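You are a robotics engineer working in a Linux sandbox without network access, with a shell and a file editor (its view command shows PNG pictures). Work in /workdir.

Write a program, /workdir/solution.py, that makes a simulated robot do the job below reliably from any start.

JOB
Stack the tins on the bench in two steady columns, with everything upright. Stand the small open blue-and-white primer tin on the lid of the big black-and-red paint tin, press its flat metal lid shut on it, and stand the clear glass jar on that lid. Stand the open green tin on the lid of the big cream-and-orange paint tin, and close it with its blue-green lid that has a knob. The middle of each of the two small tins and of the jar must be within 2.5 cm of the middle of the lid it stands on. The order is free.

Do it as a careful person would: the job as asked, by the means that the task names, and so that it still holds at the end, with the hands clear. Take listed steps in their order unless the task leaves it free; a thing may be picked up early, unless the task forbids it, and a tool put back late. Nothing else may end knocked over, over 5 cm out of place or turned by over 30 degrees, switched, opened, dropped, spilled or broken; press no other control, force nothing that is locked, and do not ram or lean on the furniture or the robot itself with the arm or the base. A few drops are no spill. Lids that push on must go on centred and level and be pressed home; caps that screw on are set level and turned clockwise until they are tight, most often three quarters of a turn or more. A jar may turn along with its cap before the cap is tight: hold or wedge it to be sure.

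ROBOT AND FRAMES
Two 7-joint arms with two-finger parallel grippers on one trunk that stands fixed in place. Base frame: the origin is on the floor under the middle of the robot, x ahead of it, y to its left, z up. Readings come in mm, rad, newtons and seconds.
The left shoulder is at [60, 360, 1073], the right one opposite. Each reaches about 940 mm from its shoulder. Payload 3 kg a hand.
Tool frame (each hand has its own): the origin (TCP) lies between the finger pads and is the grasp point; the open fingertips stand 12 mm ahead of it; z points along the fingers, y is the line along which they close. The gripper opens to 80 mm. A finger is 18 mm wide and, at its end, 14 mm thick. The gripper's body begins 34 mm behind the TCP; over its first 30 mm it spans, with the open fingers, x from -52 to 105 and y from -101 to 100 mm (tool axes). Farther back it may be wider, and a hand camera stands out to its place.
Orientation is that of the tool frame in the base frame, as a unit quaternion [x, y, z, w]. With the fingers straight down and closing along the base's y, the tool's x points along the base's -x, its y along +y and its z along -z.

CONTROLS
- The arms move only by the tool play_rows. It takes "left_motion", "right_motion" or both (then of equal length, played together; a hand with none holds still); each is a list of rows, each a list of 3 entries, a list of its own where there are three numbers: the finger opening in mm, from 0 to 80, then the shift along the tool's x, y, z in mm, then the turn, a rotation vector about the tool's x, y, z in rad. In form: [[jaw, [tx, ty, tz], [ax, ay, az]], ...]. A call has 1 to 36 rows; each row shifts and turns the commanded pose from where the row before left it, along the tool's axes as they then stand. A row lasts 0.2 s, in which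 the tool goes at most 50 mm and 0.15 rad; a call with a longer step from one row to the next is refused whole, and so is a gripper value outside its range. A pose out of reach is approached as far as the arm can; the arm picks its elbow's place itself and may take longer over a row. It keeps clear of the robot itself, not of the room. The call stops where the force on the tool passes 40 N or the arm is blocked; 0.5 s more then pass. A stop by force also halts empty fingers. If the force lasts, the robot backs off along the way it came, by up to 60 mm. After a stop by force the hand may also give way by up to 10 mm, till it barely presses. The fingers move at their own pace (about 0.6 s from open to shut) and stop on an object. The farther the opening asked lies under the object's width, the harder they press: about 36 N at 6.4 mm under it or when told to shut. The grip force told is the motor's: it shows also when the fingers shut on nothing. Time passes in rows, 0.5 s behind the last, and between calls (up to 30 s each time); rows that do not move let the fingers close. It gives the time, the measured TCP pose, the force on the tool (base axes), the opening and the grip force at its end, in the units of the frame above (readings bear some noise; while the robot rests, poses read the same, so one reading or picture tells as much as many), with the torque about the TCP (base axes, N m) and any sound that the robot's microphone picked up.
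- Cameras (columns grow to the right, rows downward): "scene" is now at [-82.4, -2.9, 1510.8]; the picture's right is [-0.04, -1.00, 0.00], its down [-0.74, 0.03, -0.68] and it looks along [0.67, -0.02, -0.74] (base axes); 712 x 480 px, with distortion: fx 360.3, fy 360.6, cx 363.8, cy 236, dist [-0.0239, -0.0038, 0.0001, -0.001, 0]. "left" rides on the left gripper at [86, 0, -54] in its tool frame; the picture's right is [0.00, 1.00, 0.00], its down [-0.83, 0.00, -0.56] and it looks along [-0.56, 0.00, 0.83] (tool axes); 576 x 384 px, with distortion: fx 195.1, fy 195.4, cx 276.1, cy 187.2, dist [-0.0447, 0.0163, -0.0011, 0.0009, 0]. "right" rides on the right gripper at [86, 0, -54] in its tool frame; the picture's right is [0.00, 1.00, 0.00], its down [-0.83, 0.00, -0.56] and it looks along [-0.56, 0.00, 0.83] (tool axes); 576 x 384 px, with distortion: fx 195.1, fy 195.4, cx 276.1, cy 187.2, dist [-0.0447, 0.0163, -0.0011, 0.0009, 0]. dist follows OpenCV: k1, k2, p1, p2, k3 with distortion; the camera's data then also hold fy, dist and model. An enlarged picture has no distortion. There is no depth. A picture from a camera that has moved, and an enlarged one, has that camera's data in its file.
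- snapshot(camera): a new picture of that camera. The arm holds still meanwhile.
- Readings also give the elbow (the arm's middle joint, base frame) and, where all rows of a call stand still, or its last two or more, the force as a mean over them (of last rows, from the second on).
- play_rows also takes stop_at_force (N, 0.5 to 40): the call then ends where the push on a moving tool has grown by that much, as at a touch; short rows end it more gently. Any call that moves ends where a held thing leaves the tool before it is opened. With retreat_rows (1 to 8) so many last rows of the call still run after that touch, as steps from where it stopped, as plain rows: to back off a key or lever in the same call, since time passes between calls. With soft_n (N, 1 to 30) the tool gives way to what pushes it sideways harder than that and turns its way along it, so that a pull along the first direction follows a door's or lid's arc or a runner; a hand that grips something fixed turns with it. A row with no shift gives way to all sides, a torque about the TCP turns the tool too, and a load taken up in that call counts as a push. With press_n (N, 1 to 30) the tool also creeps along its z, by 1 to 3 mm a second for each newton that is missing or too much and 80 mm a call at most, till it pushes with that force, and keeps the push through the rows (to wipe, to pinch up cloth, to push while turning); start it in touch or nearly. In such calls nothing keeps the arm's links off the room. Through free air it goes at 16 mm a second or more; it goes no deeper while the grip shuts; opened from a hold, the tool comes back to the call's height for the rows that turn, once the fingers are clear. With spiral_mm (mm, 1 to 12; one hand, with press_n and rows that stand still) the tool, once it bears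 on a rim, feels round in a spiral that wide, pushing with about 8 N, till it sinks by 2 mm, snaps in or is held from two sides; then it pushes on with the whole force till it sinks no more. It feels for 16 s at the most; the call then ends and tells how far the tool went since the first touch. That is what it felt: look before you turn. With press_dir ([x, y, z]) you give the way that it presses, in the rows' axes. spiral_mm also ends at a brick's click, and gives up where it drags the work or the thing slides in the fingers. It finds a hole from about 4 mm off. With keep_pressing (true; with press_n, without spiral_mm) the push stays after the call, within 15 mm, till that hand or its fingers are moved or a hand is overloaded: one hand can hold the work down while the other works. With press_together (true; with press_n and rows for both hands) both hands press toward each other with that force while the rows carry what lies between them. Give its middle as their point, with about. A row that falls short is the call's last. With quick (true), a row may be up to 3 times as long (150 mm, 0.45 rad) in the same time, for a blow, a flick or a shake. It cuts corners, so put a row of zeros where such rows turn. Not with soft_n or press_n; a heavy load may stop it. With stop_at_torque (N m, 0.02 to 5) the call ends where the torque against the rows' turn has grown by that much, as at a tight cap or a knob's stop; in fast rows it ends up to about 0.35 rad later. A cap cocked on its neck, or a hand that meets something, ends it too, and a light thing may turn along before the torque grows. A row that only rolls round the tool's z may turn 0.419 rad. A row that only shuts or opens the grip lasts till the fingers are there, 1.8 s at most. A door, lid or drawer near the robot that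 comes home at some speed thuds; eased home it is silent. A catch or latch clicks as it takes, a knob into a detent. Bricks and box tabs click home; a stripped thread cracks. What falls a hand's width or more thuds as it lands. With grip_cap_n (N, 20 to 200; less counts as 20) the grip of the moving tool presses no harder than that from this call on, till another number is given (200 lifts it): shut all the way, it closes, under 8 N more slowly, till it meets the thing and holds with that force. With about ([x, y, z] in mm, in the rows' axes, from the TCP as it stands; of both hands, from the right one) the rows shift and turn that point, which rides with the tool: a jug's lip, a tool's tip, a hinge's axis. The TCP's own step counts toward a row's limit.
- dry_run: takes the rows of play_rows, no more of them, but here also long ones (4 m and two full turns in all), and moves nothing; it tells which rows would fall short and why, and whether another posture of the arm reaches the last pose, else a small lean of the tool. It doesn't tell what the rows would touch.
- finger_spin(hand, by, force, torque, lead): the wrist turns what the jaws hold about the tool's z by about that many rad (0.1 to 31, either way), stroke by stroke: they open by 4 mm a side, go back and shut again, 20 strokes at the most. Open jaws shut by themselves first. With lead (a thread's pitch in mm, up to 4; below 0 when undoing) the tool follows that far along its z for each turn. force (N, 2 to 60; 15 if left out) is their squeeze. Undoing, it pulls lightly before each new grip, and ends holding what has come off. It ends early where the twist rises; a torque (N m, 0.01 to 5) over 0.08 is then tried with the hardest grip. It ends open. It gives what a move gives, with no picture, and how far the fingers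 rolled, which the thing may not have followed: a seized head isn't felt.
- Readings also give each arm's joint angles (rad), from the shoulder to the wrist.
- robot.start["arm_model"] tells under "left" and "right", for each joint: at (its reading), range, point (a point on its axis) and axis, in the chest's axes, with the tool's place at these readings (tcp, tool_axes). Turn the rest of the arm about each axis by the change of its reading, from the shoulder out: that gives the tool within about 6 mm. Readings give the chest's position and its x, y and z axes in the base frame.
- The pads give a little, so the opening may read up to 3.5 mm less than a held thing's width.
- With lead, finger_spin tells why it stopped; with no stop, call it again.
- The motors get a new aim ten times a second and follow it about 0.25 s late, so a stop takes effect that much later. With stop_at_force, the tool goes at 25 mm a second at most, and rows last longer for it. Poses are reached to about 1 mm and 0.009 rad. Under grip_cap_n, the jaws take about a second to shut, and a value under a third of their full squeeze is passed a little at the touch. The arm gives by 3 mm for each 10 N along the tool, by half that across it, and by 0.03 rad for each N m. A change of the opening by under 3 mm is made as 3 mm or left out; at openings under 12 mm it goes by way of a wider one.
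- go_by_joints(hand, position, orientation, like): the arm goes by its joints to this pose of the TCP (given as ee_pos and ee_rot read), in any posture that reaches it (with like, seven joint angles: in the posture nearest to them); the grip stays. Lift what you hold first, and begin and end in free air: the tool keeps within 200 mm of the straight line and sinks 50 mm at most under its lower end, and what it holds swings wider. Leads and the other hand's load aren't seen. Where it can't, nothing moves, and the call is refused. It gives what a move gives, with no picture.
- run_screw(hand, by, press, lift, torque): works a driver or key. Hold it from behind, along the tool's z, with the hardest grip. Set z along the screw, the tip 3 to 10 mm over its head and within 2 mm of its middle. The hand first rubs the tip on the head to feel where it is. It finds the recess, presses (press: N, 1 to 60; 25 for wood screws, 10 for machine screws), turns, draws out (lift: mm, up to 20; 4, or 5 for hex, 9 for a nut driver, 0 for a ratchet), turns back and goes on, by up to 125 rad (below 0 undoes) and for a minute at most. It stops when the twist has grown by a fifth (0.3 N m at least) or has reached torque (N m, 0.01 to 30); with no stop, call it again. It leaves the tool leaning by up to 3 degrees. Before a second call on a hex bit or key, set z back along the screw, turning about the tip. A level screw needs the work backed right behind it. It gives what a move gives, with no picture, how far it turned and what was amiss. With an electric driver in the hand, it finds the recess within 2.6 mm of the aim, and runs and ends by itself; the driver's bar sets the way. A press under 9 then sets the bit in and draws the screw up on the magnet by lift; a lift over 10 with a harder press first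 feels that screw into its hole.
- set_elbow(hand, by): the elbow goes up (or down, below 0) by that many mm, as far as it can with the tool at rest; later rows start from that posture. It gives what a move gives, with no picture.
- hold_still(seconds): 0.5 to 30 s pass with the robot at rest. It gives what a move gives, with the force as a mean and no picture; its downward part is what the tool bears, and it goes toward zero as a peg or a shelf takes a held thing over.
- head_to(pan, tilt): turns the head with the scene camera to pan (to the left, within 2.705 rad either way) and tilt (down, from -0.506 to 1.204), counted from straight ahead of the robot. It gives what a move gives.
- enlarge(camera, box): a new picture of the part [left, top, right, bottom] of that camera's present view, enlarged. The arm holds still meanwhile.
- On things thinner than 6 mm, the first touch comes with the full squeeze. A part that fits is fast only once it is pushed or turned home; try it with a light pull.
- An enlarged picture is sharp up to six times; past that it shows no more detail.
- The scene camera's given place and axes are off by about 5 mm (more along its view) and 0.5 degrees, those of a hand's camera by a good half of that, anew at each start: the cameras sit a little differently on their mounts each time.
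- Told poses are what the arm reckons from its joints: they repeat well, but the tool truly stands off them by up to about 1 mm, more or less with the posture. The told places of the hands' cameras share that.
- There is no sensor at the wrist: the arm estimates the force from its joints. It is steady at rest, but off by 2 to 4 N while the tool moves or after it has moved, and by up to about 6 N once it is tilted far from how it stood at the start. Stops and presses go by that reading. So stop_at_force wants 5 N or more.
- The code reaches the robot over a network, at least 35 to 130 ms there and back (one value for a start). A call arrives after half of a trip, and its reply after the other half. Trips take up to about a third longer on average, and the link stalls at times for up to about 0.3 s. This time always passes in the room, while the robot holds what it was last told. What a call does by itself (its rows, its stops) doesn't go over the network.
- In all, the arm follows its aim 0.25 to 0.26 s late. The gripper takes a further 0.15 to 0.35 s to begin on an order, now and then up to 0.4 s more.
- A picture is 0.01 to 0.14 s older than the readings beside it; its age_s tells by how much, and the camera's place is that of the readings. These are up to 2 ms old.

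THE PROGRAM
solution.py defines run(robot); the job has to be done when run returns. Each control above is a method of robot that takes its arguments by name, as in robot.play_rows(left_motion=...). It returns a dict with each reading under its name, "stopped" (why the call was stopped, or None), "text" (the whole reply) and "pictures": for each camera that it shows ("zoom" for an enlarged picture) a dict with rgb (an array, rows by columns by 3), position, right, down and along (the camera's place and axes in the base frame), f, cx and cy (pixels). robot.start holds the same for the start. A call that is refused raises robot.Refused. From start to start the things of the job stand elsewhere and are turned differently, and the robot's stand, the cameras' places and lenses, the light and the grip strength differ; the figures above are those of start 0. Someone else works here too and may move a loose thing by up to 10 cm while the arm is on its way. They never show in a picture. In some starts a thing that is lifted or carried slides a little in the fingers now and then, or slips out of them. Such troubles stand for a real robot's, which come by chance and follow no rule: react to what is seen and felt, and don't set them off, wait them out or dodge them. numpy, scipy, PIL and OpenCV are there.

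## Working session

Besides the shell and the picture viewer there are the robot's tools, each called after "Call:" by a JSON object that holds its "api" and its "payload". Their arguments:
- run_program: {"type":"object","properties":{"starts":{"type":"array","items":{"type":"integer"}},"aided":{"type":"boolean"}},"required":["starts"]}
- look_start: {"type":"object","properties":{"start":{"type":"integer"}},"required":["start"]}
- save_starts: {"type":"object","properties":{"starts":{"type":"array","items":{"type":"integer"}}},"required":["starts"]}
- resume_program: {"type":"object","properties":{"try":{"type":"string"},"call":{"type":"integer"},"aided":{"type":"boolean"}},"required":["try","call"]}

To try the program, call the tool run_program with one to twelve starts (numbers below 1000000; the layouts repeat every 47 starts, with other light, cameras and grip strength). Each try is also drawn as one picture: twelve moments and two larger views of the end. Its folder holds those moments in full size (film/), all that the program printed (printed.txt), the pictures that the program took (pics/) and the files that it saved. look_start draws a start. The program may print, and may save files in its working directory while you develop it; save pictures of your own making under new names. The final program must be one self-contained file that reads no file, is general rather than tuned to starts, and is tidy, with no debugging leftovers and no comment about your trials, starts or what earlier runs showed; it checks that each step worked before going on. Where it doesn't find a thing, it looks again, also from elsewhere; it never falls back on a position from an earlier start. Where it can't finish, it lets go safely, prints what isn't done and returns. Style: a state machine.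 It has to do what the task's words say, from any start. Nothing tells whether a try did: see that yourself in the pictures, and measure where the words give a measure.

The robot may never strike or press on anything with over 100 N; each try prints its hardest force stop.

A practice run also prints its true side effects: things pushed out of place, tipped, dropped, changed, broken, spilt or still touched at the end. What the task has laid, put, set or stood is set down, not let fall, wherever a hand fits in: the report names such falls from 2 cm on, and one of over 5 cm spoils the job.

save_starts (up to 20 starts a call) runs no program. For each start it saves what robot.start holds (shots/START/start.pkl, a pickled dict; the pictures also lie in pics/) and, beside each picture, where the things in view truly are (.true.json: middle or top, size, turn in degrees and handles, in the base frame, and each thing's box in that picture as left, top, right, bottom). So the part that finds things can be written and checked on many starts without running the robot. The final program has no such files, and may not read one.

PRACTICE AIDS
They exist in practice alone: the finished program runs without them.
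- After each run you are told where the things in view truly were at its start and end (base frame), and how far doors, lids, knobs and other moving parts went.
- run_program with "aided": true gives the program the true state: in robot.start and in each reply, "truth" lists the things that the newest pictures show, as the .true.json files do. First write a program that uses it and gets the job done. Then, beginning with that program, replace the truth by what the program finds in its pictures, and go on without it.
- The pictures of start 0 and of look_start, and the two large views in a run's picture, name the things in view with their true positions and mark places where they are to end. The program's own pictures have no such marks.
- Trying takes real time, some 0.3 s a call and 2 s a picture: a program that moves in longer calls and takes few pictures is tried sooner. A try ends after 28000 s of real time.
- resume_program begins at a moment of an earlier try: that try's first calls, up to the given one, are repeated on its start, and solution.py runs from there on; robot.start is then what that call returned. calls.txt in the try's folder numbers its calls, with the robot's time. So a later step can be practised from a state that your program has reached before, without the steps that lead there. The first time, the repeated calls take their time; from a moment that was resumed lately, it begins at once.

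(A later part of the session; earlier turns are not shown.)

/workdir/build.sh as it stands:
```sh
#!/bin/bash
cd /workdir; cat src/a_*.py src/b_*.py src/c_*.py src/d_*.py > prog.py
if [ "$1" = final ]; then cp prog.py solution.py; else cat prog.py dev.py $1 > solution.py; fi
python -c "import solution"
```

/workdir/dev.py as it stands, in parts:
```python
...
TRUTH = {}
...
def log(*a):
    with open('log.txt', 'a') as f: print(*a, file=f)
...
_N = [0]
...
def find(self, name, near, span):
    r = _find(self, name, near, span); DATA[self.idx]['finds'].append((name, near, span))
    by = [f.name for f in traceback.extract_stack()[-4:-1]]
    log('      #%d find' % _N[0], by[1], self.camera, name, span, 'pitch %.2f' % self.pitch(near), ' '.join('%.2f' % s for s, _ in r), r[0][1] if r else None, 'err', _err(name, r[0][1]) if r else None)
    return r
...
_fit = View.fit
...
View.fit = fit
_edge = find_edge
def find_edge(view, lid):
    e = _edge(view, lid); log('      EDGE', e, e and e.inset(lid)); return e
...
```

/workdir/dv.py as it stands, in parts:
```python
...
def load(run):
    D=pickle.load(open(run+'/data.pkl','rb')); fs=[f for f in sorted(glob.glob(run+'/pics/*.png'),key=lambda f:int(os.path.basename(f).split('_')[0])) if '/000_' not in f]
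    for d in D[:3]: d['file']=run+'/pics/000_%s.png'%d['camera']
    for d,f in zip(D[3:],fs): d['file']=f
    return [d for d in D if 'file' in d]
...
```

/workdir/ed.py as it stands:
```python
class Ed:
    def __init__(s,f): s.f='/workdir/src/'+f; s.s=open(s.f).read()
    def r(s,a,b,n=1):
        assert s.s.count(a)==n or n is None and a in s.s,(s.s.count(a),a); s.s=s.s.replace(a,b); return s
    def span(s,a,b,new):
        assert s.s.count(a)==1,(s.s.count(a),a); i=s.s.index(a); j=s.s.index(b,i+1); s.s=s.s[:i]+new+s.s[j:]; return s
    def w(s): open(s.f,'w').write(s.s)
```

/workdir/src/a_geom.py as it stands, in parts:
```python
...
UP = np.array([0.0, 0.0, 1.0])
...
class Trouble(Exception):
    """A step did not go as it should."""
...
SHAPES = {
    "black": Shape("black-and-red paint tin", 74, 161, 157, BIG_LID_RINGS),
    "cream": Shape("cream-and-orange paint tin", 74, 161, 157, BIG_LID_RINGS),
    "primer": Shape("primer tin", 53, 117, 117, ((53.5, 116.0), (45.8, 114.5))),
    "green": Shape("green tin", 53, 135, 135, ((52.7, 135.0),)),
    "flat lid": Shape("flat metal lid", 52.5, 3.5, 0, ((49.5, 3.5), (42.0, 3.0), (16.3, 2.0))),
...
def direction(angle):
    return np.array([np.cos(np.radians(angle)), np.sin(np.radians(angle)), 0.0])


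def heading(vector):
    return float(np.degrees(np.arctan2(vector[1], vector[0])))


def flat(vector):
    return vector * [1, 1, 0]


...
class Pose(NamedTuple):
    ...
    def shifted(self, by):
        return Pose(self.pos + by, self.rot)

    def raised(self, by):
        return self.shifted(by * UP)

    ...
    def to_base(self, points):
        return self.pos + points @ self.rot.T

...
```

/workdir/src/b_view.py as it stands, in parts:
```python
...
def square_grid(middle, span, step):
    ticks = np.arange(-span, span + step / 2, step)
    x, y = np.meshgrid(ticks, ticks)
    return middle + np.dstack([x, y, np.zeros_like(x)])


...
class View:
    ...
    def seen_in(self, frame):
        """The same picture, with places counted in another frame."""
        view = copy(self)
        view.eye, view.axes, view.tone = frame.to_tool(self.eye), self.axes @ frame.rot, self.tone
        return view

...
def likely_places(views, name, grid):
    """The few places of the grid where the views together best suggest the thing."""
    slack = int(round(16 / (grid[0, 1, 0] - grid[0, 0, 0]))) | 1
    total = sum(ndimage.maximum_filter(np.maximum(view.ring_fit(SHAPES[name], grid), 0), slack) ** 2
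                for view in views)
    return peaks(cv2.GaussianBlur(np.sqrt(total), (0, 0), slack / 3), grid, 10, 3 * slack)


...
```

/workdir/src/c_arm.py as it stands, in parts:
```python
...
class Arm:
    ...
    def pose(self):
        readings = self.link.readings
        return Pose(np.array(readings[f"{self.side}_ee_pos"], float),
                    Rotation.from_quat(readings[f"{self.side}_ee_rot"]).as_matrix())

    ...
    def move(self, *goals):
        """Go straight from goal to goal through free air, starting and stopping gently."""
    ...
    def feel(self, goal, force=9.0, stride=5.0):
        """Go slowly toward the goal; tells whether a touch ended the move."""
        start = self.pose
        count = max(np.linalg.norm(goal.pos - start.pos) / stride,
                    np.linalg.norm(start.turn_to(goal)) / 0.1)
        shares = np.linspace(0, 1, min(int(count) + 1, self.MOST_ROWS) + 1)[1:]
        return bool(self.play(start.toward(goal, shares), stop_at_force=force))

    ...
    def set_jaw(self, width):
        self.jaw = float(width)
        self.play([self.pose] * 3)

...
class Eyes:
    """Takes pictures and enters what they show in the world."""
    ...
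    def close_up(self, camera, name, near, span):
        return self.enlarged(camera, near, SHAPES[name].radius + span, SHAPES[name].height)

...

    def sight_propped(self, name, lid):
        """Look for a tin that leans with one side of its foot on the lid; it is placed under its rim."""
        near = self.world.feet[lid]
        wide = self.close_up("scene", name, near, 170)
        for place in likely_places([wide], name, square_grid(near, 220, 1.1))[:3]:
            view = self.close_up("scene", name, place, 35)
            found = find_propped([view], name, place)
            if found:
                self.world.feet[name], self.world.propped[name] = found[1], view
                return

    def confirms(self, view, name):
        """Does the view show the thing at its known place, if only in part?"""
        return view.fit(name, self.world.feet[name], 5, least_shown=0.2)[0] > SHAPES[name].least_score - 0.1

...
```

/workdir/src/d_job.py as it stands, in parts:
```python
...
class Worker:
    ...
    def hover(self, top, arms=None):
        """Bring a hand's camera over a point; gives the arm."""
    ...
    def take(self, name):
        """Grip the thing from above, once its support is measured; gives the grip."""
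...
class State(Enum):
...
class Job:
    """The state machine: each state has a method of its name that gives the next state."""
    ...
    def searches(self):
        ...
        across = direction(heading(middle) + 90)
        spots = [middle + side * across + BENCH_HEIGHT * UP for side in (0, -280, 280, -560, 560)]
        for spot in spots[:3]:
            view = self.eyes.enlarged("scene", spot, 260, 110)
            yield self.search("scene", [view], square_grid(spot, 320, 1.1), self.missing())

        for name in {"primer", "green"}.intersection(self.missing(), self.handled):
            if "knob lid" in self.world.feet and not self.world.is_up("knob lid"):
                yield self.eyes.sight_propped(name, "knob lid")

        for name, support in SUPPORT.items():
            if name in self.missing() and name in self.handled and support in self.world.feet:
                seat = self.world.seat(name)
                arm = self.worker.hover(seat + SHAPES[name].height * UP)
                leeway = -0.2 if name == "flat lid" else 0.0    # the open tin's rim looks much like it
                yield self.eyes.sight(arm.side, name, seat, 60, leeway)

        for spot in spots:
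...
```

View /workdir/runs/039_start139/film.png

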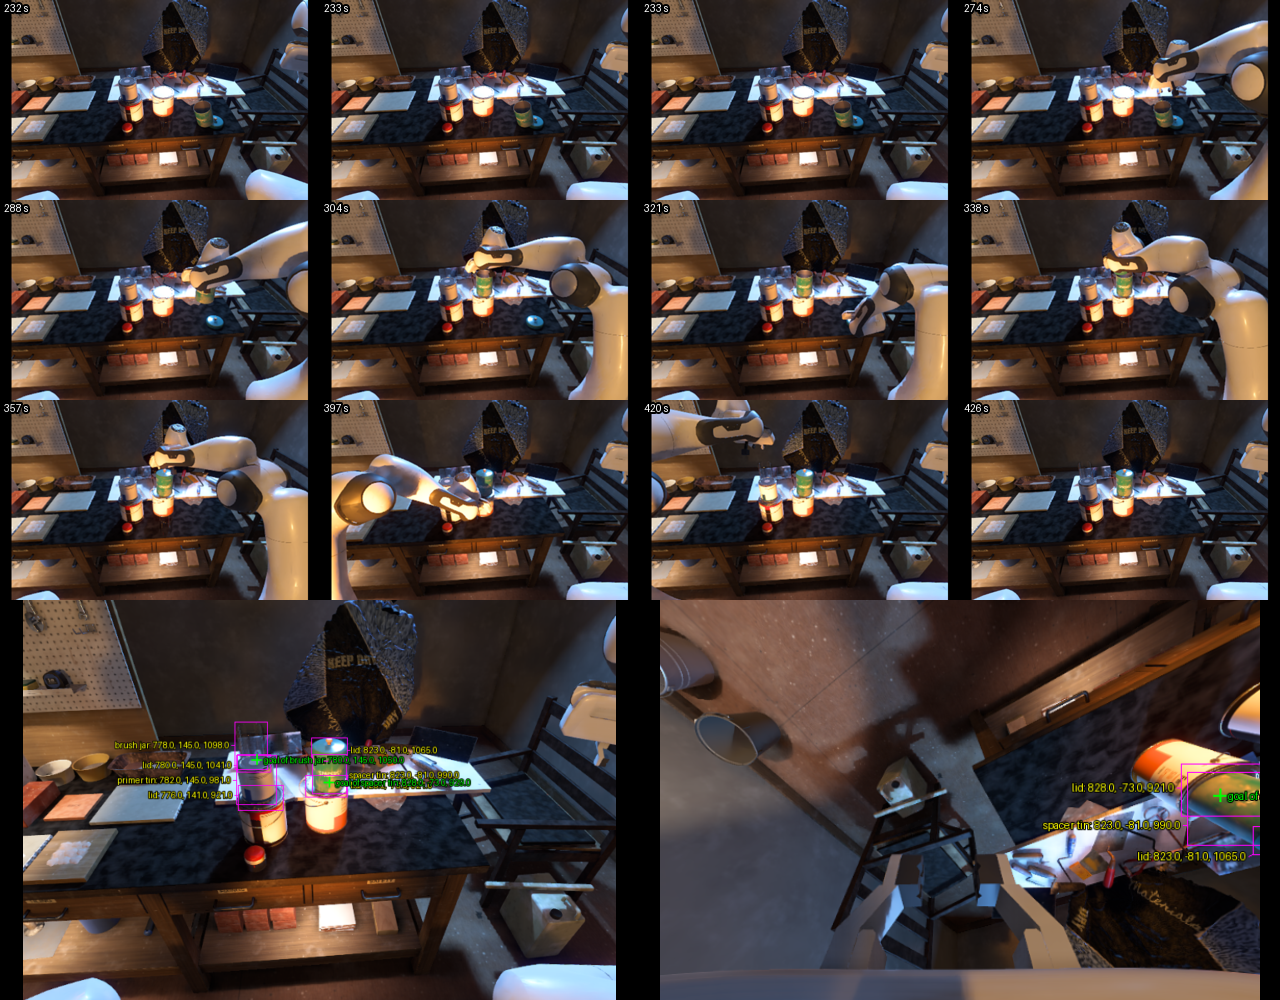

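```bash
cd /workdir && python - <<'E'
s=open('dev.py').read()
s=s.replace("    log('      #%d find' % _N[0], by[1]","    if by[1] != 'find_propped': log('      #%d find' % _N[0], by[1]")
s=s.replace("_edge = find_edge\n","""_prop = find_propped
def find_propped(views, name, foot):
    r = _prop(views, name, foot)
    log('      #%d propped' % _N[0], len(views), foot, r and ('axis', np.round(r[0].rot[:, 2], 2).tolist(), 'mid', r[0].to_base(r[1] + SHAPES[name].height / 2 * UP), 'true', TRUTH.get(name), ['%.2f' % _fit(v.seen_in(r[0]), name, r[1], 8)[0] for v in views]))
    return r
_edge = find_edge
""")
open('dev.py','w').write(s)
E
grep -v find_propped runs/039_start139/log.txt | cut -c1-200 | sed -n 14,62p
```

```text
  world black[0. 0.] cream[0. 0.] primer[-1.  0.] flat lid[0. 0.] knob lid[0. 0.] timer[630. 160. 762.] jar[0. 0.] green[-3.  26.6]
STATE stand_green #19 t=233 rss=173 sys=0 cpu 16
  GRIP green right (30, 51.0, 122.0)
    #22 255.9 r play 25  [782.8, -86.3, 1033.5] F [2.1, -2.2, -1.0] T [0.21, 0.0, 0.06] w 79.9 0.1 q [ 0.3  0.5  0.1  1.6 -0.1  0.5  0.1] 
      #23 find sight right cream 28 pitch 0.70 0.91 0.91 [826.2 -75.3 762. ] err [-1.8 -2.3]
    #25 258.7 r play 10  [655.7, -293.0, 1036.4] F [1.0, -1.1, -0.3] T [0.2, 0.1, -0.12] w 38.2 0.0 q [ 0.1  0.1  0.   2.1 -0.   0.8  0. ] 
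    #28 275.9 r play 8  [656.2, -231.9, 953.6] F [1.4, -2.0, 0.7] T [0.16, -0.03, -0.04] w 38.2 0.0 q [ 0.4  0.2 -0.2  2.2 -1.3  0.3  1.2] 
    #29 276.9 r play 2  [656.2, -231.7, 943.6] F [2.7, -1.3, 1.1] T [0.11, 0.07, -0.24] w 38.2 0.1 q [ 0.4  0.2 -0.2  2.2 -1.3  0.3  1.2] 
    #30 280.4 r play 15 {'stop_at_force': 6} [664.8, -254.3, 878.5] F [1.8, -1.0, 0.8] T [0.02, 0.12, -0.12] w 38.2 0.0 q [ 0.4  0.4 -0.2  2.1 -1.6  0.2  1.5] 
    #31 282.0 r play 3  [665.0, -254.5, 877.7] F [2.5, -2.3, 0.4] T [0.29, 0.12, -0.04] w 5.0 37.3 q [ 0.4  0.4 -0.2  2.1 -1.6  0.2  1.5] 
        TRUE green [673.0, -318.0, 841.0] -> [674.0, -320.0, 842.0] tilt 19 [754.0, 930.0]
    #32 284.0 r play 7  [660.4, -247.4, 954.9] F [2.1, -1.9, -2.4] T [0.34, 0.16, -0.18] w 5.0 37.0 q [-0.1  0.2  0.2  2.3 -0.6  0.1  0.5] 
        TRUE green [674.0, -320.0, 842.0] -> [664.0, -297.0, 899.0] tilt 3 [827.0, 971.0]
    #35 285.2 r play 2  [662.0, -247.0, 954.1] F [1.7, -2.2, -2.3] T [0.39, 0.14, -0.17] w 5.0 36.3 q [-0.1  0.2  0.2  2.3 -0.6  0.1  0.5] 
        TRUE green [664.0, -297.0, 899.0] -> [666.0, -297.0, 898.0] tilt 3 [827.0, 970.0]
    #37 288.3 r play 12  [662.7, -247.5, 1094.0] F [2.2, -1.3, -3.5] T [0.2, 0.03, -0.1] w 5.0 36.5 q [-0.2 -0.   0.4  2.2 -0.1  0.4  0.1] 
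        TRUE green [666.0, -297.0, 898.0] -> [667.0, -298.0, 1038.0] tilt 3 [966.0, 1110.0]
    #38 293.0 r play 21  [793.9, -36.3, 1095.3] F [1.7, -1.5, -2.6] T [0.43, 0.06, -0.12] w 5.0 36.7 q [ 0.   0.6  0.5  1.4 -0.2  0.7 -0.2] 
        TRUE green [667.0, -298.0, 1038.0] -> [825.0, -75.0, 1039.0] tilt 3 [967.0, 1111.0]
      #39 fit cream 0.49 [-0.4 -0.9  0. ] err [-2.2 -3.2]
    #40 296.7 r play 15 {'stop_at_force': 7} [793.9, -37.0, 1052.1] F [2.9, -0.9, -2.3] T [0.15, 0.12, 0.24] w 5.0 36.8 q [ 0.   0.7  0.5  1.4 -0.2  0.6 -0.2] 
        TRUE green [825.0, -75.0, 1039.0] -> [825.0, -77.0, 996.0] tilt 4 [924.0, 1068.0]
    #41 298.9 r play 24 {'stop_at_force': 5.5} [792.9, -37.4, 1048.9] F [2.0, -1.1, 0.3] T [0.14, 0.1, -0.06] w 5.0 37.5 q [ 0.   0.7  0.5  1.4 -0.2  0.6 -0.2] stopped in row 8 (right hand): the force
        TRUE green [825.0, -77.0, 996.0] -> [825.0, -77.0, 993.0] tilt 3 [921.0, 1065.0]
    #42 300.6 r play 3  [793.0, -37.3, 1048.8] F [2.0, -1.4, 0.5] T [0.17, 0.05, 0.05] w 32.0 0.1 q [ 0.   0.7  0.5  1.4 -0.2  0.6 -0.2] 
        TRUE green [825.0, -77.0, 993.0] -> [822.0, -80.0, 990.0] tilt 0 [923.0, 1058.0]
    #43 303.2 r play 10 {'stop_at_force': 9.0} [792.9, -37.9, 1093.6] F [2.3, -1.4, -0.7] T [0.12, 0.21, -0.09] w 32.0 0.1 q [ 0.   0.6  0.5  1.4 -0.2  0.7 -0.2] 
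    #45 304.2 r play 2  [792.9, -38.0, 1103.6] F [2.6, -1.8, -0.4] T [0.19, 0.19, 0.08] w 32.0 0.1 q [ 0.   0.6  0.5  1.4 -0.2  0.7 -0.2] 
    #46 305.8 r play 5  [785.0, -92.1, 1168.1] F [1.6, -1.4, -0.9] T [0.17, -0.07, -0.02] w 32.0 0.0 q [ 0.   0.4  0.4  1.4 -0.2  0.8  0.1] 
      #47 find sight right green 28 pitch 0.67 0.92 0.88 0.23 0.19 [820.2 -81.1 923. ] err [-1.8 -1.1]
  world black[0. 0.] cream[-1.8 -2.3] primer[-1.  0.] flat lid[0. 0.] knob lid[0. 1.] timer[0. 0.] jar[0. 0.] green[-1.8 -1.1]
STATE cap_green #47 t=306 rss=173 sys=0 cpu 32
  GRIP knob lid right (30, 0, np.float64(42.392304845413264))
    #50 307.1 r play 2  [777.6, -96.6, 1167.4] F [1.5, -1.2, 0.2] T [0.23, 0.05, 0.0] w 32.0 0.1 q [ 0.   0.4  0.4  1.5 -0.2  0.8  0.1] 
      #51 find sight right green 28 pitch 0.67 0.93 0.93 0.19 0.16 0.06 [821.  -81.8 923. ] err [-1.  -1.8]
    #53 310.9 r play 15  [668.5, -400.1, 968.0] F [2.7, -1.0, 0.3] T [0.16, 0.22, 0.0] w 50.0 0.1 q [-0.3  0.2  0.2  2.3 -0.2  0.1  0.1] 
      #54 find glance right knob lid 30 pitch 0.94 0.70 0.69 0.35 0.31 0.09 [ 667.4 -402.   762. ] err [-2.6 -1. ]
      #55 find sight right knob lid 28 pitch 0.56 0.82 0.81 0.29 0.28 0.09 [ 668. -402.  762.] err [-2. -1.]
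    #56 316.7 r play 25 {'stop_at_force': 9.0} [668.1, -402.4, 843.9] F [2.9, -1.4, 0.4] T [0.05, 0.2, -0.11] w 50.0 0.1 q [-0.   0.5 -0.1  2.3 -0.3 -0.2  0.2] 
      #57 fit knob lid 0.56 [1.2 0.4 0. ] err [-0.8 -0.6]
    #58 319.0 r play 8 {'stop_at_force': 9.0} [668.3, -401.8, 804.7] F [1.6, -1.3, 0.7] T [0.12, -0.09, -0.11] w 50.0 0.0 q [-0.   0.6 -0.1  2.3 -0.2 -0.2  0.2] 
    #59 320.6 r play 3  [667.9, -401.7, 804.6] F [1.8, -1.8, 0.6] T [0.2, 0.1, -0.11] w 19.4 37.6 q [-0.   0.6 -0.1  2.3 -0.2 -0.3  0.2] 
    #61 322.6 r play 7  [668.1, -402.1, 873.9] F [3.0, -1.6, -1.4] T [0.18, 0.08, -0.08] w 19.4 37.1 q [-0.1  0.4 -0.   2.3 -0.3 -0.1  0.2] 
        TRUE knob lid [669.0, -402.0, 784.0] -> [670.0, -402.0, 853.0] tilt 0 [831.0, 875.0]
    #62 325.7 r play 13  [734.0, -262.5, 874.9] F [1.2, -3.1, -0.7] T [0.11, -0.07, 0.13] w 19.4 37.0 q [ 0.3  0.6 -0.2  2.  -0.3  0.   0.5] 
        TRUE knob lid [670.0, -402.0, 853.0] -> [736.0, -263.0, 854.0] tilt 0 [832.0, 876.0]
    #64 331.0 r play 23  [733.8, -262.7, 1154.9] F [2.4, -2.2, -1.4] T [0.18, 0.07, -0.05] w 19.4 36.9 q [ 0.3  0.1 -0.1  1.9 -0.2  0.6  0.3] 
        TRUE knob lid [736.0, -263.0, 854.0] -> [736.0, -263.0, 1134.0] tilt 4 [1108.0, 1160.0]
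    #65 335.0 r play 17  [821.2, -81.1, 1154.7] F [1.2, -1.6, -1.7] T [0.08, -0.22, 0.06] w 19.4 36.5 q [ 0.3  0.6  0.   1.2 -0.   0.8  0. ] 
```

```bash
cd /workdir && cat x_green.py; cat > x_lean.py <<'E'

# practice: set the green tin down with one side on the knob lid, then let the program deal with it
_stand = Job.stand_green
def stand_green(self):
    if self.tries[State.STAND_GREEN] > 1: return _stand(self)
    w = self.worker; rng = np.random.default_rng(int(abs(self.world.feet['green'][0]) * 10))
    start = self.world.feet['green']; lid = self.world.feet['knob lid']
    grip = w.take('green'); arm = grip.arm
    d = rng.uniform(62, 100); goal = lid + d * direction(heading(start - lid) + rng.uniform(-60, 60))
    log('  LEAN', d, goal)
    p = arm.pose.shifted(flat(goal - arm.pose.to_base(arm.load.foot)))
    arm.move(arm.pose.raised(60), p.raised(60)); arm.feel(p.raised(10), force=6, stride=1.5)
    arm.load = None; arm.set_jaw(80); arm.move(arm.pose.raised(80))
    raise Trouble('practice')
Job.stand_green = stand_green
_init = Job.__init__
def init(self, robot):
    _init(self, robot)
    self.tries[State.STAND_PRIMER] = 99
Job.__init__ = init
E
./build.sh x_lean.py
```

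```text
# practice: only the green column
_init = Job.__init__
def init(self, robot):
    _init(self, robot); self.tries[State.STAND_PRIMER] = 99
Job.__init__ = init
```

Call:
{"api": "run_program", "payload": {"starts": [1,5,9,20,30,43], "aided": true}}

```text
start 1: the program ran to its end; ended at 226 s after 158 calls; force stops 0; side effects: none; picture: runs/040_start1/film.png
truly, at the start (base frame, mm): primer tin middle [719.0, 519.0, 820.0], turned -180.0 degrees; lid middle [787.0, 116.0, 921.0], turned -97.0 degrees; lid middle [650.0, 400.0, 764.0], turned -90.0 degrees; brush jar middle [619.0, 33.0, 817.0], turned 152.0 degrees; spacer tin middle [652.0, -230.0, 829.0], turned -30.0 degrees; lid middle [830.0, -83.0, 921.0], turned 176.0 degrees; lid middle [670.0, -400.0, 784.0], turned -90.0 degrees; dial middle [630.0, 160.0, 810.0], turned to 0.0 degrees (shut 0.0, open 355.0); setting timer middle [630.0, 160.0, 779.0], turned -90.0 degrees; masonry paint tin middle [787.0, 116.0, 840.0], turned -97.0 degrees
truly, at the end (base frame, mm): primer tin middle [719.0, 519.0, 820.0], turned -180.0 degrees; lid middle [787.0, 116.0, 921.0], turned -97.0 degrees; lid middle [650.0, 400.0, 764.0], turned -90.0 degrees; brush jar middle [619.0, 33.0, 817.0], turned 152.0 degrees; spacer tin middle [838.0, -73.0, 990.0], turned 11.0 degrees; lid middle [830.0, -83.0, 921.0], turned 176.0 degrees; lid middle [838.0, -73.0, 1065.0], turned -67.0 degrees
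truly, parts that move: dial turns from 0 (shut) to 355 (open) degrees: 0 at the start, 0 to 0 on the way, 0 at the end; fixings drawer slides from 0 (shut) to 330 (open) mm: 0 at the start, 0 to 0 on the way, 0 at the end; safety drawer slides from 0 (shut) to 330 (open) mm: 0 at the start, 0 to 0 on the way, 0 at the end
STAND_GREEN: practice
Not done: the primer tin isn't in place on the black-and-red paint tin.
Not done: the flat metal lid isn't in place on the primer tin.
Not done: the glass jar isn't in place on the flat metal lid.

start 5: the program ran to its end; ended at 218 s after 146 calls; force stops 0; side effects: none; picture: runs/040_start5/film.png
truly, at the start (base frame, mm): primer tin middle [776.0, 435.0, 820.0], turned -88.0 degrees; lid middle [810.0, 100.0, 921.0], turned -90.0 degrees; lid middle [650.0, 400.0, 764.0], turned -90.0 degrees; brush jar middle [662.0, -14.0, 817.0], turned 75.0 degrees; spacer tin middle [620.0, -252.0, 829.0], turned 178.0 degrees; lid middle [833.0, -89.0, 921.0], turned 162.0 degrees; lid middle [670.0, -400.0, 784.0], turned -90.0 degrees; dial middle [630.0, 160.0, 810.0], turned to 0.0 degrees (shut 0.0, open 355.0); setting timer middle [630.0, 160.0, 779.0], turned -90.0 degrees
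truly, at the end (base frame, mm): primer tin middle [776.0, 435.0, 820.0], turned -88.0 degrees; lid middle [810.0, 100.0, 921.0], turned -90.0 degrees; lid middle [650.0, 400.0, 764.0], turned -90.0 degrees; brush jar middle [662.0, -14.0, 817.0], turned 75.0 degrees; spacer tin middle [832.0, -87.0, 990.0], turned -132.0 degrees; lid middle [833.0, -89.0, 921.0], turned 162.0 degrees; lid middle [832.0, -87.0, 1066.0], turned -67.0 degrees
truly, parts that move: dial turns from 0 (shut) to 355 (open) degrees: 0 at the start, 0 to 0 on the way, 0 at the end; fixings drawer slides from 0 (shut) to 330 (open) mm: 0 at the start, 0 to 0 on the way, 0 at the end; safety drawer slides from 0 (shut) to 330 (open) mm: 0 at the start, 0 to 0 on the way, 0 at the end
STAND_GREEN: practice
Not done: the primer tin isn't in place on the black-and-red paint tin.
Not done: the flat metal lid isn't in place on the primer tin.
Not done: the glass jar isn't in place on the flat metal lid.

start 9: the program ran to its end; ended at 224 s after 145 calls; force stops 0; side effects: none; picture: runs/040_start9/film.png
truly, at the start (base frame, mm): primer tin middle [621.0, 512.0, 820.0], turned 88.0 degrees; lid middle [736.0, 269.0, 921.0], turned 85.0 degrees; lid middle [600.0, 400.0, 764.0], turned -90.0 degrees; brush jar middle [567.0, 57.0, 817.0], turned -35.0 degrees; spacer tin middle [612.0, -235.0, 829.0], turned 104.0 degrees; lid middle [745.0, -65.0, 921.0], turned 0.0 degrees; lid middle [620.0, -400.0, 784.0], turned -90.0 degrees; masonry paint tin middle [736.0, 269.0, 840.0], turned 85.0 degrees; dial middle [580.0, 160.0, 810.0], turned to 0.0 degrees (shut 0.0, open 355.0); emulsion tin middle [745.0, -65.0, 840.0], turned 0.0 degrees; setting timer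 middle [580.0, 160.0, 779.0], turned -90.0 degrees
truly, at the end (base frame, mm): primer tin middle [621.0, 512.0, 820.0], turned 88.0 degrees; lid middle [736.0, 269.0, 921.0], turned 85.0 degrees; lid middle [600.0, 400.0, 764.0], turned -90.0 degrees; brush jar middle [567.0, 57.0, 817.0], turned -35.0 degrees; spacer tin middle [743.0, -59.0, 990.0], turned 151.0 degrees; lid middle [745.0, -65.0, 921.0], turned 0.0 degrees; lid middle [743.0, -59.0, 1065.0], turned -62.0 degrees
truly, parts that move: dial turns from 0 (shut) to 355 (open) degrees: 0 at the start, 0 to 0 on the way, 0 at the end; fixings drawer slides from 0 (shut) to 330 (open) mm: 0 at the start, 0 to 0 on the way, 0 at the end; safety drawer slides from 0 (shut) to 330 (open) mm: 0 at the start, 0 to 0 on the way, 0 at the end
STAND_GREEN: practice
Not done: the primer tin isn't in place on the black-and-red paint tin.
Not done: the flat metal lid isn't in place on the primer tin.
Not done: the glass jar isn't in place on the flat metal lid.

start 20: the program ran to its end; ended at 236 s after 145 calls; force stops 0; side effects: none; picture: runs/040_start20/film.png
truly, at the start (base frame, mm): primer tin middle [547.0, 328.0, 820.0], turned 166.0 degrees; lid middle [584.0, 173.0, 921.0], turned 93.0 degrees; lid middle [450.0, 450.0, 764.0], turned -90.0 degrees; brush jar middle [458.0, -106.0, 817.0], turned -75.0 degrees; spacer tin middle [591.0, -204.0, 829.0], turned -163.0 degrees; lid middle [630.0, -50.0, 921.0], turned -90.0 degrees; lid middle [470.0, -350.0, 784.0], turned -90.0 degrees; emulsion tin middle [630.0, -50.0, 840.0], turned -90.0 degrees; masonry paint tin middle [584.0, 173.0, 840.0], turned 93.0 degrees; dial middle [430.0, 210.0, 810.0],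 turned to 0.0 degrees (shut 0.0, open 355.0)
truly, at the end (base frame, mm): primer tin middle [547.0, 328.0, 820.0], turned 166.0 degrees; lid middle [584.0, 173.0, 921.0], turned 93.0 degrees; lid middle [450.0, 450.0, 764.0], turned -90.0 degrees; brush jar middle [458.0, -106.0, 817.0], turned -75.0 degrees; spacer tin middle [633.0, -51.0, 990.0], turned 123.0 degrees; lid middle [630.0, -50.0, 921.0], turned -90.0 degrees; lid middle [633.0, -51.0, 1065.0], turned -62.0 degrees
truly, parts that move: dial turns from 0 (shut) to 355 (open) degrees: 0 at the start, 0 to 0 on the way, 0 at the end; fixings drawer slides from 0 (shut) to 330 (open) mm: 0 at the start, 0 to 0 on the way, 0 at the end; safety drawer slides from 0 (shut) to 330 (open) mm: 0 at the start, 0 to 0 on the way, 0 at the end
STAND_GREEN: practice
Not done: the primer tin isn't in place on the black-and-red paint tin.
Not done: the flat metal lid isn't in place on the primer tin.
Not done: the glass jar isn't in place on the flat metal lid.

start 30: the program ran to its end; ended at 149 s after 139 calls; force stops 0; side effects: none; picture: runs/040_start30/film.png
truly, at the start (base frame, mm): primer tin middle [858.0, -88.0, 820.0], turned 163.0 degrees; lid middle [608.0, -467.0, 921.0], turned -135.0 degrees; lid middle [707.0, -141.0, 764.0], turned -135.0 degrees; brush jar middle [423.0, -420.0, 817.0], turned -4.0 degrees; spacer tin middle [272.0, -561.0, 829.0], turned 152.0 degrees; lid middle [481.0, -622.0, 921.0], turned -135.0 degrees; lid middle [156.0, -721.0, 784.0], turned -135.0 degrees; dial middle [523.0, -297.0, 810.0], turned to 0.0 degrees (shut 0.0, open 355.0)
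truly, at the end (base frame, mm): primer tin middle [858.0, -88.0, 820.0], turned 163.0 degrees; lid middle [608.0, -467.0, 921.0], turned -135.0 degrees; lid middle [707.0, -141.0, 764.0], turned -135.0 degrees; brush jar middle [423.0, -420.0, 817.0], turned -4.0 degrees; spacer tin middle [268.0, -728.0, 836.0], turned 141.0 degrees; lid middle [481.0, -622.0, 921.0], turned -135.0 degrees; lid middle [156.0, -721.0, 784.0], turned -135.0 degrees
truly, parts that move: dial turns from 0 (shut) to 355 (open) degrees: 0 at the start, 0 to 0 on the way, 0 at the end; safety drawer slides from 0 (shut) to 330 (open) mm: 0 at the start, 0 to 0 on the way, 0 at the end; fixings drawer slides from 0 (shut) to 330 (open) mm: 0 at the start, 0 to 0 on the way, 0 at the end
STAND_GREEN: practice
Not done: the primer tin isn't in place on the black-and-red paint tin.
Not done: the flat metal lid isn't in place on the primer tin.
Not done: the glass jar isn't in place on the flat metal lid.
Not done: the green tin isn't in place on the cream-and-orange paint tin.
Not done: the lid with the knob isn't in place on the green tin.

start 43: the program ran to its end; ended at 236 s after 149 calls; force stops 0; side effects: none; picture: runs/040_start43/film.png
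truly, at the start (base frame, mm): primer tin middle [527.0, 407.0, 820.0], turned 70.0 degrees; lid middle [560.0, 100.0, 921.0], turned -90.0 degrees; lid middle [400.0, 400.0, 764.0], turned -90.0 degrees; brush jar middle [418.0, 54.0, 817.0], turned -30.0 degrees; spacer tin middle [375.0, -248.0, 829.0], turned 132.0 degrees; lid middle [580.0, -100.0, 921.0], turned -90.0 degrees; lid middle [420.0, -400.0, 784.0], turned -90.0 degrees; masonry paint tin middle [560.0, 100.0, 840.0], turned -90.0 degrees; dial middle [380.0, 160.0, 810.0], turned to 0.0 degrees (shut 0.0, open 355.0); setting timer middle [380.0, 160.0, 779.0], turned -90.0 degrees; emulsion tin middle [580.0, -100.0, 840.0], turned -90.0 degrees
truly, at the end (base frame, mm): primer tin middle [527.0, 407.0, 820.0], turned 70.0 degrees; lid middle [560.0, 100.0, 921.0], turned -90.0 degrees; lid middle [400.0, 400.0, 764.0], turned -90.0 degrees; brush jar middle [418.0, 54.0, 817.0], turned -30.0 degrees; spacer tin middle [583.0, -95.0, 990.0], turned 158.0 degrees; lid middle [580.0, -100.0, 921.0], turned -90.0 degrees; lid middle [583.0, -95.0, 1065.0], turned -59.0 degrees
truly, parts that move: dial turns from 0 (shut) to 355 (open) degrees: 0 at the start, 0 to 0 on the way, 0 at the end; fixings drawer slides from 0 (shut) to 330 (open) mm: 0 at the start, 0 to 0 on the way, 0 at the end; safety drawer slides from 0 (shut) to 330 (open) mm: 0 at the start, 0 to 0 on the way, 0 at the end
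STAND_GREEN: practice
Not done: the primer tin isn't in place on the black-and-red paint tin.
Not done: the flat metal lid isn't in place on the primer tin.
Not done: the glass jar isn't in place on the flat metal lid.
```

```bash
cd /workdir && for r in runs/040_*; do echo == $r; grep -E "LEAN|propped|TROUBLE" $r/log.txt | cut -c1-330 | sed "s/'size.*'yaw'//"; done; echo; sed -n '/LEAN/,$p' runs/040_start30/log.txt | grep -E "find|propped|TRUE" | cut -c1-150 | head -50
```

```text
== runs/040_start1
  LEAN 80.82269036243251 [ 660.6 -319.6  762. ]
      #89 propped 1 [ 546.7 -328.3  762. ] None
      #90 propped 1 [ 664.4 -284.3  762. ] ('axis', [0.0, 0.26, 0.97], 'mid', array([ 659.6, -303.2,  840.9]), 'true', {'name': 'spacer tin', 'centre': [661.0, -304.0, 839.0], : -30.0, 'tilt': 14, 'foot_top_z': [756.0, 923.0]}, ['0.82'])
      #97 propped 2 [ 659.6 -285.7  762. ] ('axis', [0.0, 0.26, 0.97], 'mid', array([ 659.8, -303.1,  840.9]), 'true', {'name': 'spacer tin', 'centre': [661.0, -304.0, 839.0], : -30.0, 'tilt': 14, 'foot_top_z': [756.0, 923.0]}, ['0.81', '0.87'])
== runs/040_start20
  LEAN 65.26386744088205 [ 514.6 -301.2  762. ]
      #75 propped 1 [ 377.6 -283.9  762. ] None
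      #76 propped 1 [ 560.2 -275.1  762. ] ('axis', [0.09, 0.24, 0.97], 'mid', array([ 526.2, -295.5,  840.9]), 'true', {'name': 'spacer tin', 'centre': [528.0, -297.0, 841.0], : 167.0, 'tilt': 19, 'foot_top_z': [754.0, 929.0]}, ['0.65'])
      #83 propped 2 [ 532.2 -279.1  762. ] ('axis', [0.22, 0.26, 0.94], 'mid', array([ 529.6, -298.8,  843.5]), 'true', {'name': 'spacer tin', 'centre': [528.0, -297.0, 841.0], : 167.0, 'tilt': 19, 'foot_top_z': [754.0, 929.0]}, ['0.69', '0.78'])
== runs/040_start30
  LEAN 99.5374858566493 [ 255.8 -723.6  762. ]
      #100 propped 1 [ 376.3 -529.4  762. ] None
      #101 propped 1 [ 267.4 -529.4  762. ] None
      #102 propped 1 [ 304.8 -573.4  762. ] None
== runs/040_start43
  LEAN 87.396557131492 [ 477.8 -333.8  762. ]
      #80 propped 1 [ 338.6 -330.8  762. ] None
      #81 propped 1 [ 493.7 -311.   762. ] ('axis', [0.17, 0.2, 0.97], 'mid', array([ 471.6, -315.9,  841.4]), 'true', {'name': 'spacer tin', 'centre': [476.0, -318.0, 839.0], : 140.0, 'tilt': 13, 'foot_top_z': [759.0, 919.0]}, ['0.76'])
      #88 propped 2 [ 482.8 -302.6  762. ] ('axis', [0.17, 0.2, 0.97], 'mid', array([ 474. , -317.5,  840.9]), 'true', {'name': 'spacer tin', 'centre': [476.0, -318.0, 839.0], : 140.0, 'tilt': 13, 'foot_top_z': [759.0, 919.0]}, ['0.76', '0.78'])
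== runs/040_start5
  LEAN 88.76723717477061 [ 681.6 -315.4  762. ]
      #76 propped 1 [ 550.2 -333.1  762. ] None
      #77 propped 1 [ 675.6 -286.9  762. ] ('axis', [0.0, 0.26, 0.97], 'mid', array([ 668.6, -301.7,  840.8]), 'true', {'name': 'spacer tin', 'centre': [671.0, -300.0, 839.0], : -165.0, 'tilt': 13, 'foot_top_z': [759.0, 919.0]}, ['0.85'])
      #84 propped 2 [ 668.6 -284.3  762. ] ('axis', [0.0, 0.26, 0.97], 'mid', array([ 668.6, -302.3,  840.9]), 'true', {'name': 'spacer tin', 'centre': [671.0, -300.0, 839.0], : -165.0, 'tilt': 13, 'foot_top_z': [759.0, 919.0]}, ['0.85', '0.80'])
== runs/040_start9
  LEAN 74.79992975537375 [ 666.2 -340.4  762. ]
      #74 propped 1 [ 506.9 -329.   762. ] None
      #75 propped 1 [ 806.1 -463.2  762. ] None
      #76 propped 1 [ 685.1 -310.3  762. ] ('axis', [0.09, 0.24, 0.97], 'mid', array([ 676.2, -323.1,  840.9]), 'true', {'name': 'spacer tin', 'centre': [676.0, -324.0, 840.0], : 117.0, 'tilt': 15, 'foot_top_z': [755.0, 924.0]}, ['0.81'])
      #83 propped 2 [ 682.2 -306.7  762. ] ('axis', [0.17, 0.2, 0.97], 'mid', array([ 671.7, -321.8,  840.9]), 'true', {'name': 'spacer tin', 'centre': [676.0, -324.0, 840.0], : 117.0, 'tilt': 15, 'foot_top_z': [755.0, 924.0]}, ['0.76', '0.74'])

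        TRUE green [233.0, -599.0, 830.0] -> [233.0, -600.0, 888.0] tilt 1 [820.0, 957.0]
        TRUE green [233.0, -600.0, 888.0] -> [257.0, -724.0, 890.0] tilt 0 [822.0, 957.0]
        TRUE green [257.0, -724.0, 890.0] -> [258.0, -725.0, 845.0] tilt 2 [775.0, 914.0]
        TRUE green [258.0, -725.0, 845.0] -> [268.0, -728.0, 836.0] tilt 9 [758.0, 914.0]
      #84 find sight scene green 35 pitch 0.56 0.22 0.20 0.19 0.17 0.17 [ 559.5 -112.6  762. ] err [291.5 615.4]
      #85 find sight scene green 35 pitch 0.57 0.18 0.18 0.15 0.14 0.07 [ 162.9 -355.   762. ] err [-105.1  373. ]
      #86 find sight scene green 35 pitch 0.55 0.21 0.20 0.10 0.09 0.08 [ 368.5 -518.8  762. ] err [100.5 209.2]
      #88 find sight scene green 35 pitch 0.56 0.23 0.19 0.19 0.19 0.17 [ 559.5 -112.2  762. ] err [291.5 615.8]
      #89 find sight scene green 35 pitch 0.55 0.21 0.20 0.10 0.10 0.09 [ 368.8 -520.2  762. ] err [100.8 207.8]
      #90 find sight scene green 35 pitch 0.56 0.15 0.15 0.10 0.10 0.08 [ 435.5 -289.5  762. ] err [167.5 438.5]
      #92 find sight scene green 35 pitch 0.56 0.29 0.29 0.27 0.19 0.19 [ 491.4 -398.6  762. ] err [223.4 329.4]
      #93 find sight scene green 35 pitch 0.55 0.21 0.21 0.16 0.09 0.09 [ 368.2 -521.9  762. ] err [100.2 206.1]
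      #94 find sight scene green 35 pitch 0.56 0.18 0.16 0.14 0.13 0.12 [ 162.3 -355.3  762. ] err [-105.7  372.7]
      #96 find sight scene green 35 pitch 0.56 0.20 0.20 0.19 0.17 0.15 [ 558.2 -133.9  762. ] err [290.2 594.1]
      #97 find sight scene green 35 pitch 0.56 0.29 0.29 0.27 0.19 0.12 [ 490.9 -398.9  762. ] err [222.9 329.1]
      #98 find sight scene green 35 pitch 0.56 0.19 0.19 0.12 0.10 0.10 [599.7 -69.8 762. ] err [331.7 658.2]
      #100 propped 1 [ 376.3 -529.4  762. ] None
      #101 propped 1 [ 267.4 -529.4  762. ] None
      #102 propped 1 [ 304.8 -573.4  762. ] None
      #105 find sight right green 60 pitch 0.88 0.33 0.24 0.23 0.23 0.22 [ 452.7 -606.3  923. ] err [184.7 121.7]
      #109 find sight right green 35 pitch 0.63 0.25 0.25 0.21 0.20 0.20 [ 806.7 -648.   762. ] err [538.7  80. ]
      #110 find sight right green 35 pitch 0.63 0.15 0.14 0.13 0.10 0.09 [ 798.  -543.6  762. ] err [530.  184.4]
      #111 find sight right green 35 pitch 0.67 0.28 0.28 0.24 0.14 0.14 [ 599.2 -214.2  762. ] err [331.2 513.8]
      #115 find sight right green 35 pitch 0.70 0.34 0.32 0.10 [ 274.4 -733.1  762. ] err [ 6.4 -5.1]
      #116 find sight right green 35 pitch 0.62 0.19 0.18 0.16 0.07 0.06 [ 518.8 -776.1  762. ] err [250.8 -48.1]
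      #117 find sight right green 35 pitch 0.70 0.23 0.23 0.19 0.15 0.15 [ 471.  -491.5  762. ] err [203.  236.5]
      #121 find sight right green 35 pitch 0.64 0.24 0.22 0.21 0.20 0.18 [829.3  19.8 762. ] err [561.3 747.8]
      #122 find sight right green 35 pitch 0.62 0.28 0.27 0.24 0.23 0.23 [1009.  -76.  762.] err [741. 652.]
      #123 find sight right green 35 pitch 0.65 0.17 0.16 0.16 0.15 0.14 [ 981.6 -283.4  762. ] err [713.6 444.6]
      #127 find sight right green 35 pitch 0.77 0.47 0.47 0.45 0.15 0.15 [ 280.4 -727.2  762. ] err [12.4  0.8]
      #128 find sight right green 35 pitch 0.63 0.18 0.18 0.10 0.10 0.08 [  222.6 -1028.6   762. ] err [ -45.4 -300.6]
      #129 find sight right green 35 pitch 0.63 0.14 0.14 0.10 0.08 0.01 [   65.  -1146.8   762. ] err [-203.  -418.8]
      #135 find sight left green 35 pitch 0.72 0.20 0.19 0.16 0.14 0.14 [818.7  -5.4 762. ] err [550.7 722.6]
      #136 find sight left green 35 pitch 0.61 0.23 0.23 0.21 0.20 0.18 [1044.    41.1  762. ] err [776.  769.1]
      #137 find sight left green 35 pitch 0.60 0.21 0.21 0.21 0.19 0.15 [1028.4 -162.6  762. ] err [760.4 565.4]
```

```bash
cd /workdir && python - <<'E'
from ed import Ed
Ed('c_arm.py').span('    def sight_propped','    def confirms','''    def sight_propped(self, camera, name, lid):
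        """Look for a tin that leans with one side of its foot on the lid; it is placed under its rim."""
        wide = self.close_up(camera, name, lid, 170)
        for place in likely_places([wide], name, square_grid(lid, 220, 1.1))[:4]:
            view = self.close_up(camera, name, place, 35)
            found = find_propped([view], name, place)
            if found:
                self.world.feet[name], self.world.propped[name] = found[1], view
                return

''').w()
Ed('d_job.py').r('''                yield self.eyes.sight_propped(name, "knob lid")
''','''                lid = self.world.feet["knob lid"]
                yield self.eyes.sight_propped("scene", name, lid)
                with suppress(OutOfReach):
                    yield self.eyes.sight_propped(self.worker.hover(lid + 190 * UP).side, name, lid)
''').w()
E
cat >> x_lean.py <<'E'
_sp = Eyes.sight_propped
Eyes.sight_propped = lambda self, camera, name, lid: camera != 'scene' and _sp(self, camera, name, lid)
E
./build.sh x_lean.py
```

```text
(no output)
```

Call:
{"api": "run_program", "payload": {"starts": [30,12,24,33], "aided": true}}

```text
start 30: the program ran to its end; ended at 215 s after 155 calls; force stops 0; side effects: none; picture: runs/041_start30/film.png
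truly, at the start (base frame, mm): primer tin middle [858.0, -88.0, 820.0], turned 163.0 degrees; lid middle [608.0, -467.0, 921.0], turned -135.0 degrees; lid middle [707.0, -141.0, 764.0], turned -135.0 degrees; brush jar middle [423.0, -420.0, 817.0], turned -4.0 degrees; spacer tin middle [272.0, -561.0, 829.0], turned 152.0 degrees; lid middle [481.0, -622.0, 921.0], turned -135.0 degrees; lid middle [156.0, -721.0, 784.0], turned -135.0 degrees; dial middle [523.0, -297.0, 810.0], turned to 0.0 degrees (shut 0.0, open 355.0)
truly, at the end (base frame, mm): primer tin middle [858.0, -88.0, 820.0], turned 163.0 degrees; lid middle [608.0, -467.0, 921.0], turned -135.0 degrees; lid middle [707.0, -141.0, 764.0], turned -135.0 degrees; brush jar middle [423.0, -420.0, 817.0], turned -4.0 degrees; spacer tin middle [490.0, -622.0, 990.0], turned -133.0 degrees; lid middle [481.0, -622.0, 921.0], turned -135.0 degrees; lid middle [491.0, -622.0, 1065.0], turned -91.0 degrees
truly, parts that move: dial turns from 0 (shut) to 355 (open) degrees: 0 at the start, 0 to 0 on the way, 0 at the end; safety drawer slides from 0 (shut) to 330 (open) mm: 0 at the start, 0 to 0 on the way, 0 at the end; fixings drawer slides from 0 (shut) to 330 (open) mm: 0 at the start, 0 to 0 on the way, 0 at the end
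STAND_GREEN: practice
Not done: the primer tin isn't in place on the black-and-red paint tin.
Not done: the flat metal lid isn't in place on the primer tin.
Not done: the glass jar isn't in place on the flat metal lid.

start 12: the program ran to its end; ended at 237 s after 157 calls; force stops 0; side effects: none; picture: runs/041_start12/film.png
truly, at the start (base frame, mm): primer tin middle [794.0, 378.0, 820.0], turned -24.0 degrees; lid middle [783.0, 115.0, 921.0], turned 17.0 degrees; lid middle [650.0, 400.0, 764.0], turned -90.0 degrees; brush jar middle [618.0, -80.0, 817.0], turned 104.0 degrees; spacer tin middle [649.0, -240.0, 829.0], turned -85.0 degrees; lid middle [830.0, -100.0, 921.0], turned -90.0 degrees; lid middle [670.0, -400.0, 784.0], turned -90.0 degrees; dial middle [630.0, 160.0, 810.0], turned to 0.0 degrees (shut 0.0, open 355.0); setting timer middle [630.0, 160.0, 779.0], turned -90.0 degrees; masonry paint tin middle [783.0, 115.0, 840.0], turned 17.0 degrees; emulsion tin middle [830.0, -100.0, 840.0], turned -90.0 degrees
truly, at the end (base frame, mm): primer tin middle [794.0, 378.0, 820.0], turned -24.0 degrees; lid middle [783.0, 115.0, 921.0], turned 17.0 degrees; lid middle [650.0, 400.0, 764.0], turned -90.0 degrees; brush jar middle [618.0, -80.0, 817.0], turned 104.0 degrees; spacer tin middle [828.0, -101.0, 990.0], turned -58.0 degrees; lid middle [830.0, -100.0, 921.0], turned -90.0 degrees; lid middle [828.0, -101.0, 1066.0], turned -68.0 degrees
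truly, parts that move: dial turns from 0 (shut) to 355 (open) degrees: 0 at the start, 0 to 0 on the way, 0 at the end; fixings drawer slides from 0 (shut) to 330 (open) mm: 0 at the start, 0 to 0 on the way, 0 at the end; safety drawer slides from 0 (shut) to 330 (open) mm: 0 at the start, 0 to 0 on the way, 0 at the end
STAND_GREEN: practice
Not done: the primer tin isn't in place on the black-and-red paint tin.
Not done: the flat metal lid isn't in place on the primer tin.
Not done: the glass jar isn't in place on the flat metal lid.

start 24: the program ran to its end; ended at 225 s after 148 calls; force stops 0; side effects: none; picture: runs/041_start24/film.png
truly, at the start (base frame, mm): primer tin middle [844.0, 349.0, 820.0], turned -68.0 degrees; lid middle [810.0, 100.0, 921.0], turned -90.0 degrees; lid middle [650.0, 400.0, 764.0], turned -90.0 degrees; brush jar middle [675.0, 70.0, 817.0], turned 106.0 degrees; spacer tin middle [646.0, -217.0, 829.0], turned -79.0 degrees; lid middle [813.0, -91.0, 921.0], turned 179.0 degrees; lid middle [670.0, -400.0, 784.0], turned -90.0 degrees; dial middle [630.0, 160.0, 810.0], turned to 0.0 degrees (shut 0.0, open 355.0)
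truly, at the end (base frame, mm): primer tin middle [844.0, 349.0, 820.0], turned -68.0 degrees; lid middle [810.0, 100.0, 921.0], turned -90.0 degrees; lid middle [650.0, 400.0, 764.0], turned -90.0 degrees; brush jar middle [675.0, 70.0, 817.0], turned 106.0 degrees; spacer tin middle [811.0, -93.0, 990.0], turned -63.0 degrees; lid middle [813.0, -91.0, 921.0], turned 179.0 degrees; lid middle [811.0, -93.0, 1066.0], turned -66.0 degrees
truly, parts that move: dial turns from 0 (shut) to 355 (open) degrees: 0 at the start, 0 to 0 on the way, 0 at the end; fixings drawer slides from 0 (shut) to 330 (open) mm: 0 at the start, 0 to 0 on the way, 0 at the end; safety drawer slides from 0 (shut) to 330 (open) mm: 0 at the start, 0 to 0 on the way, 0 at the end
STAND_GREEN: practice
Not done: the primer tin isn't in place on the black-and-red paint tin.
Not done: the flat metal lid isn't in place on the primer tin.
Not done: the glass jar isn't in place on the flat metal lid.

start 33: the program ran to its end; ended at 217 s after 145 calls; force stops 0; side effects: none; picture: runs/041_start33/film.png
truly, at the start (base frame, mm): primer tin middle [728.0, 303.0, 820.0], turned 47.0 degrees; lid middle [741.0, 119.0, 921.0], turned -169.0 degrees; lid middle [600.0, 400.0, 764.0], turned -90.0 degrees; brush jar middle [581.0, 3.0, 817.0], turned -76.0 degrees; spacer tin middle [711.0, -263.0, 829.0], turned -78.0 degrees; lid middle [739.0, -88.0, 921.0], turned -109.0 degrees; lid middle [620.0, -400.0, 784.0], turned -90.0 degrees; emulsion tin middle [739.0, -88.0, 840.0], turned -109.0 degrees; dial middle [580.0, 160.0, 810.0], turned to 0.0 degrees (shut 0.0, open 355.0)
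truly, at the end (base frame, mm): primer tin middle [728.0, 303.0, 820.0], turned 47.0 degrees; lid middle [741.0, 119.0, 921.0], turned -169.0 degrees; lid middle [600.0, 400.0, 764.0], turned -90.0 degrees; brush jar middle [581.0, 3.0, 817.0], turned -76.0 degrees; spacer tin middle [740.0, -81.0, 990.0], turned -77.0 degrees; lid middle [739.0, -88.0, 921.0], turned -109.0 degrees; lid middle [740.0, -81.0, 1065.0], turned -64.0 degrees
truly, parts that move: dial turns from 0 (shut) to 355 (open) degrees: 0 at the start, 0 to 0 on the way, 0 at the end; fixings drawer slides from 0 (shut) to 330 (open) mm: 0 at the start, 0 to 0 on the way, 0 at the end; safety drawer slides from 0 (shut) to 330 (open) mm: 0 at the start, 0 to 0 on the way, 0 at the end
STAND_GREEN: practice
Not done: the primer tin isn't in place on the black-and-red paint tin.
Not done: the flat metal lid isn't in place on the primer tin.
Not done: the glass jar isn't in place on the flat metal lid.
```

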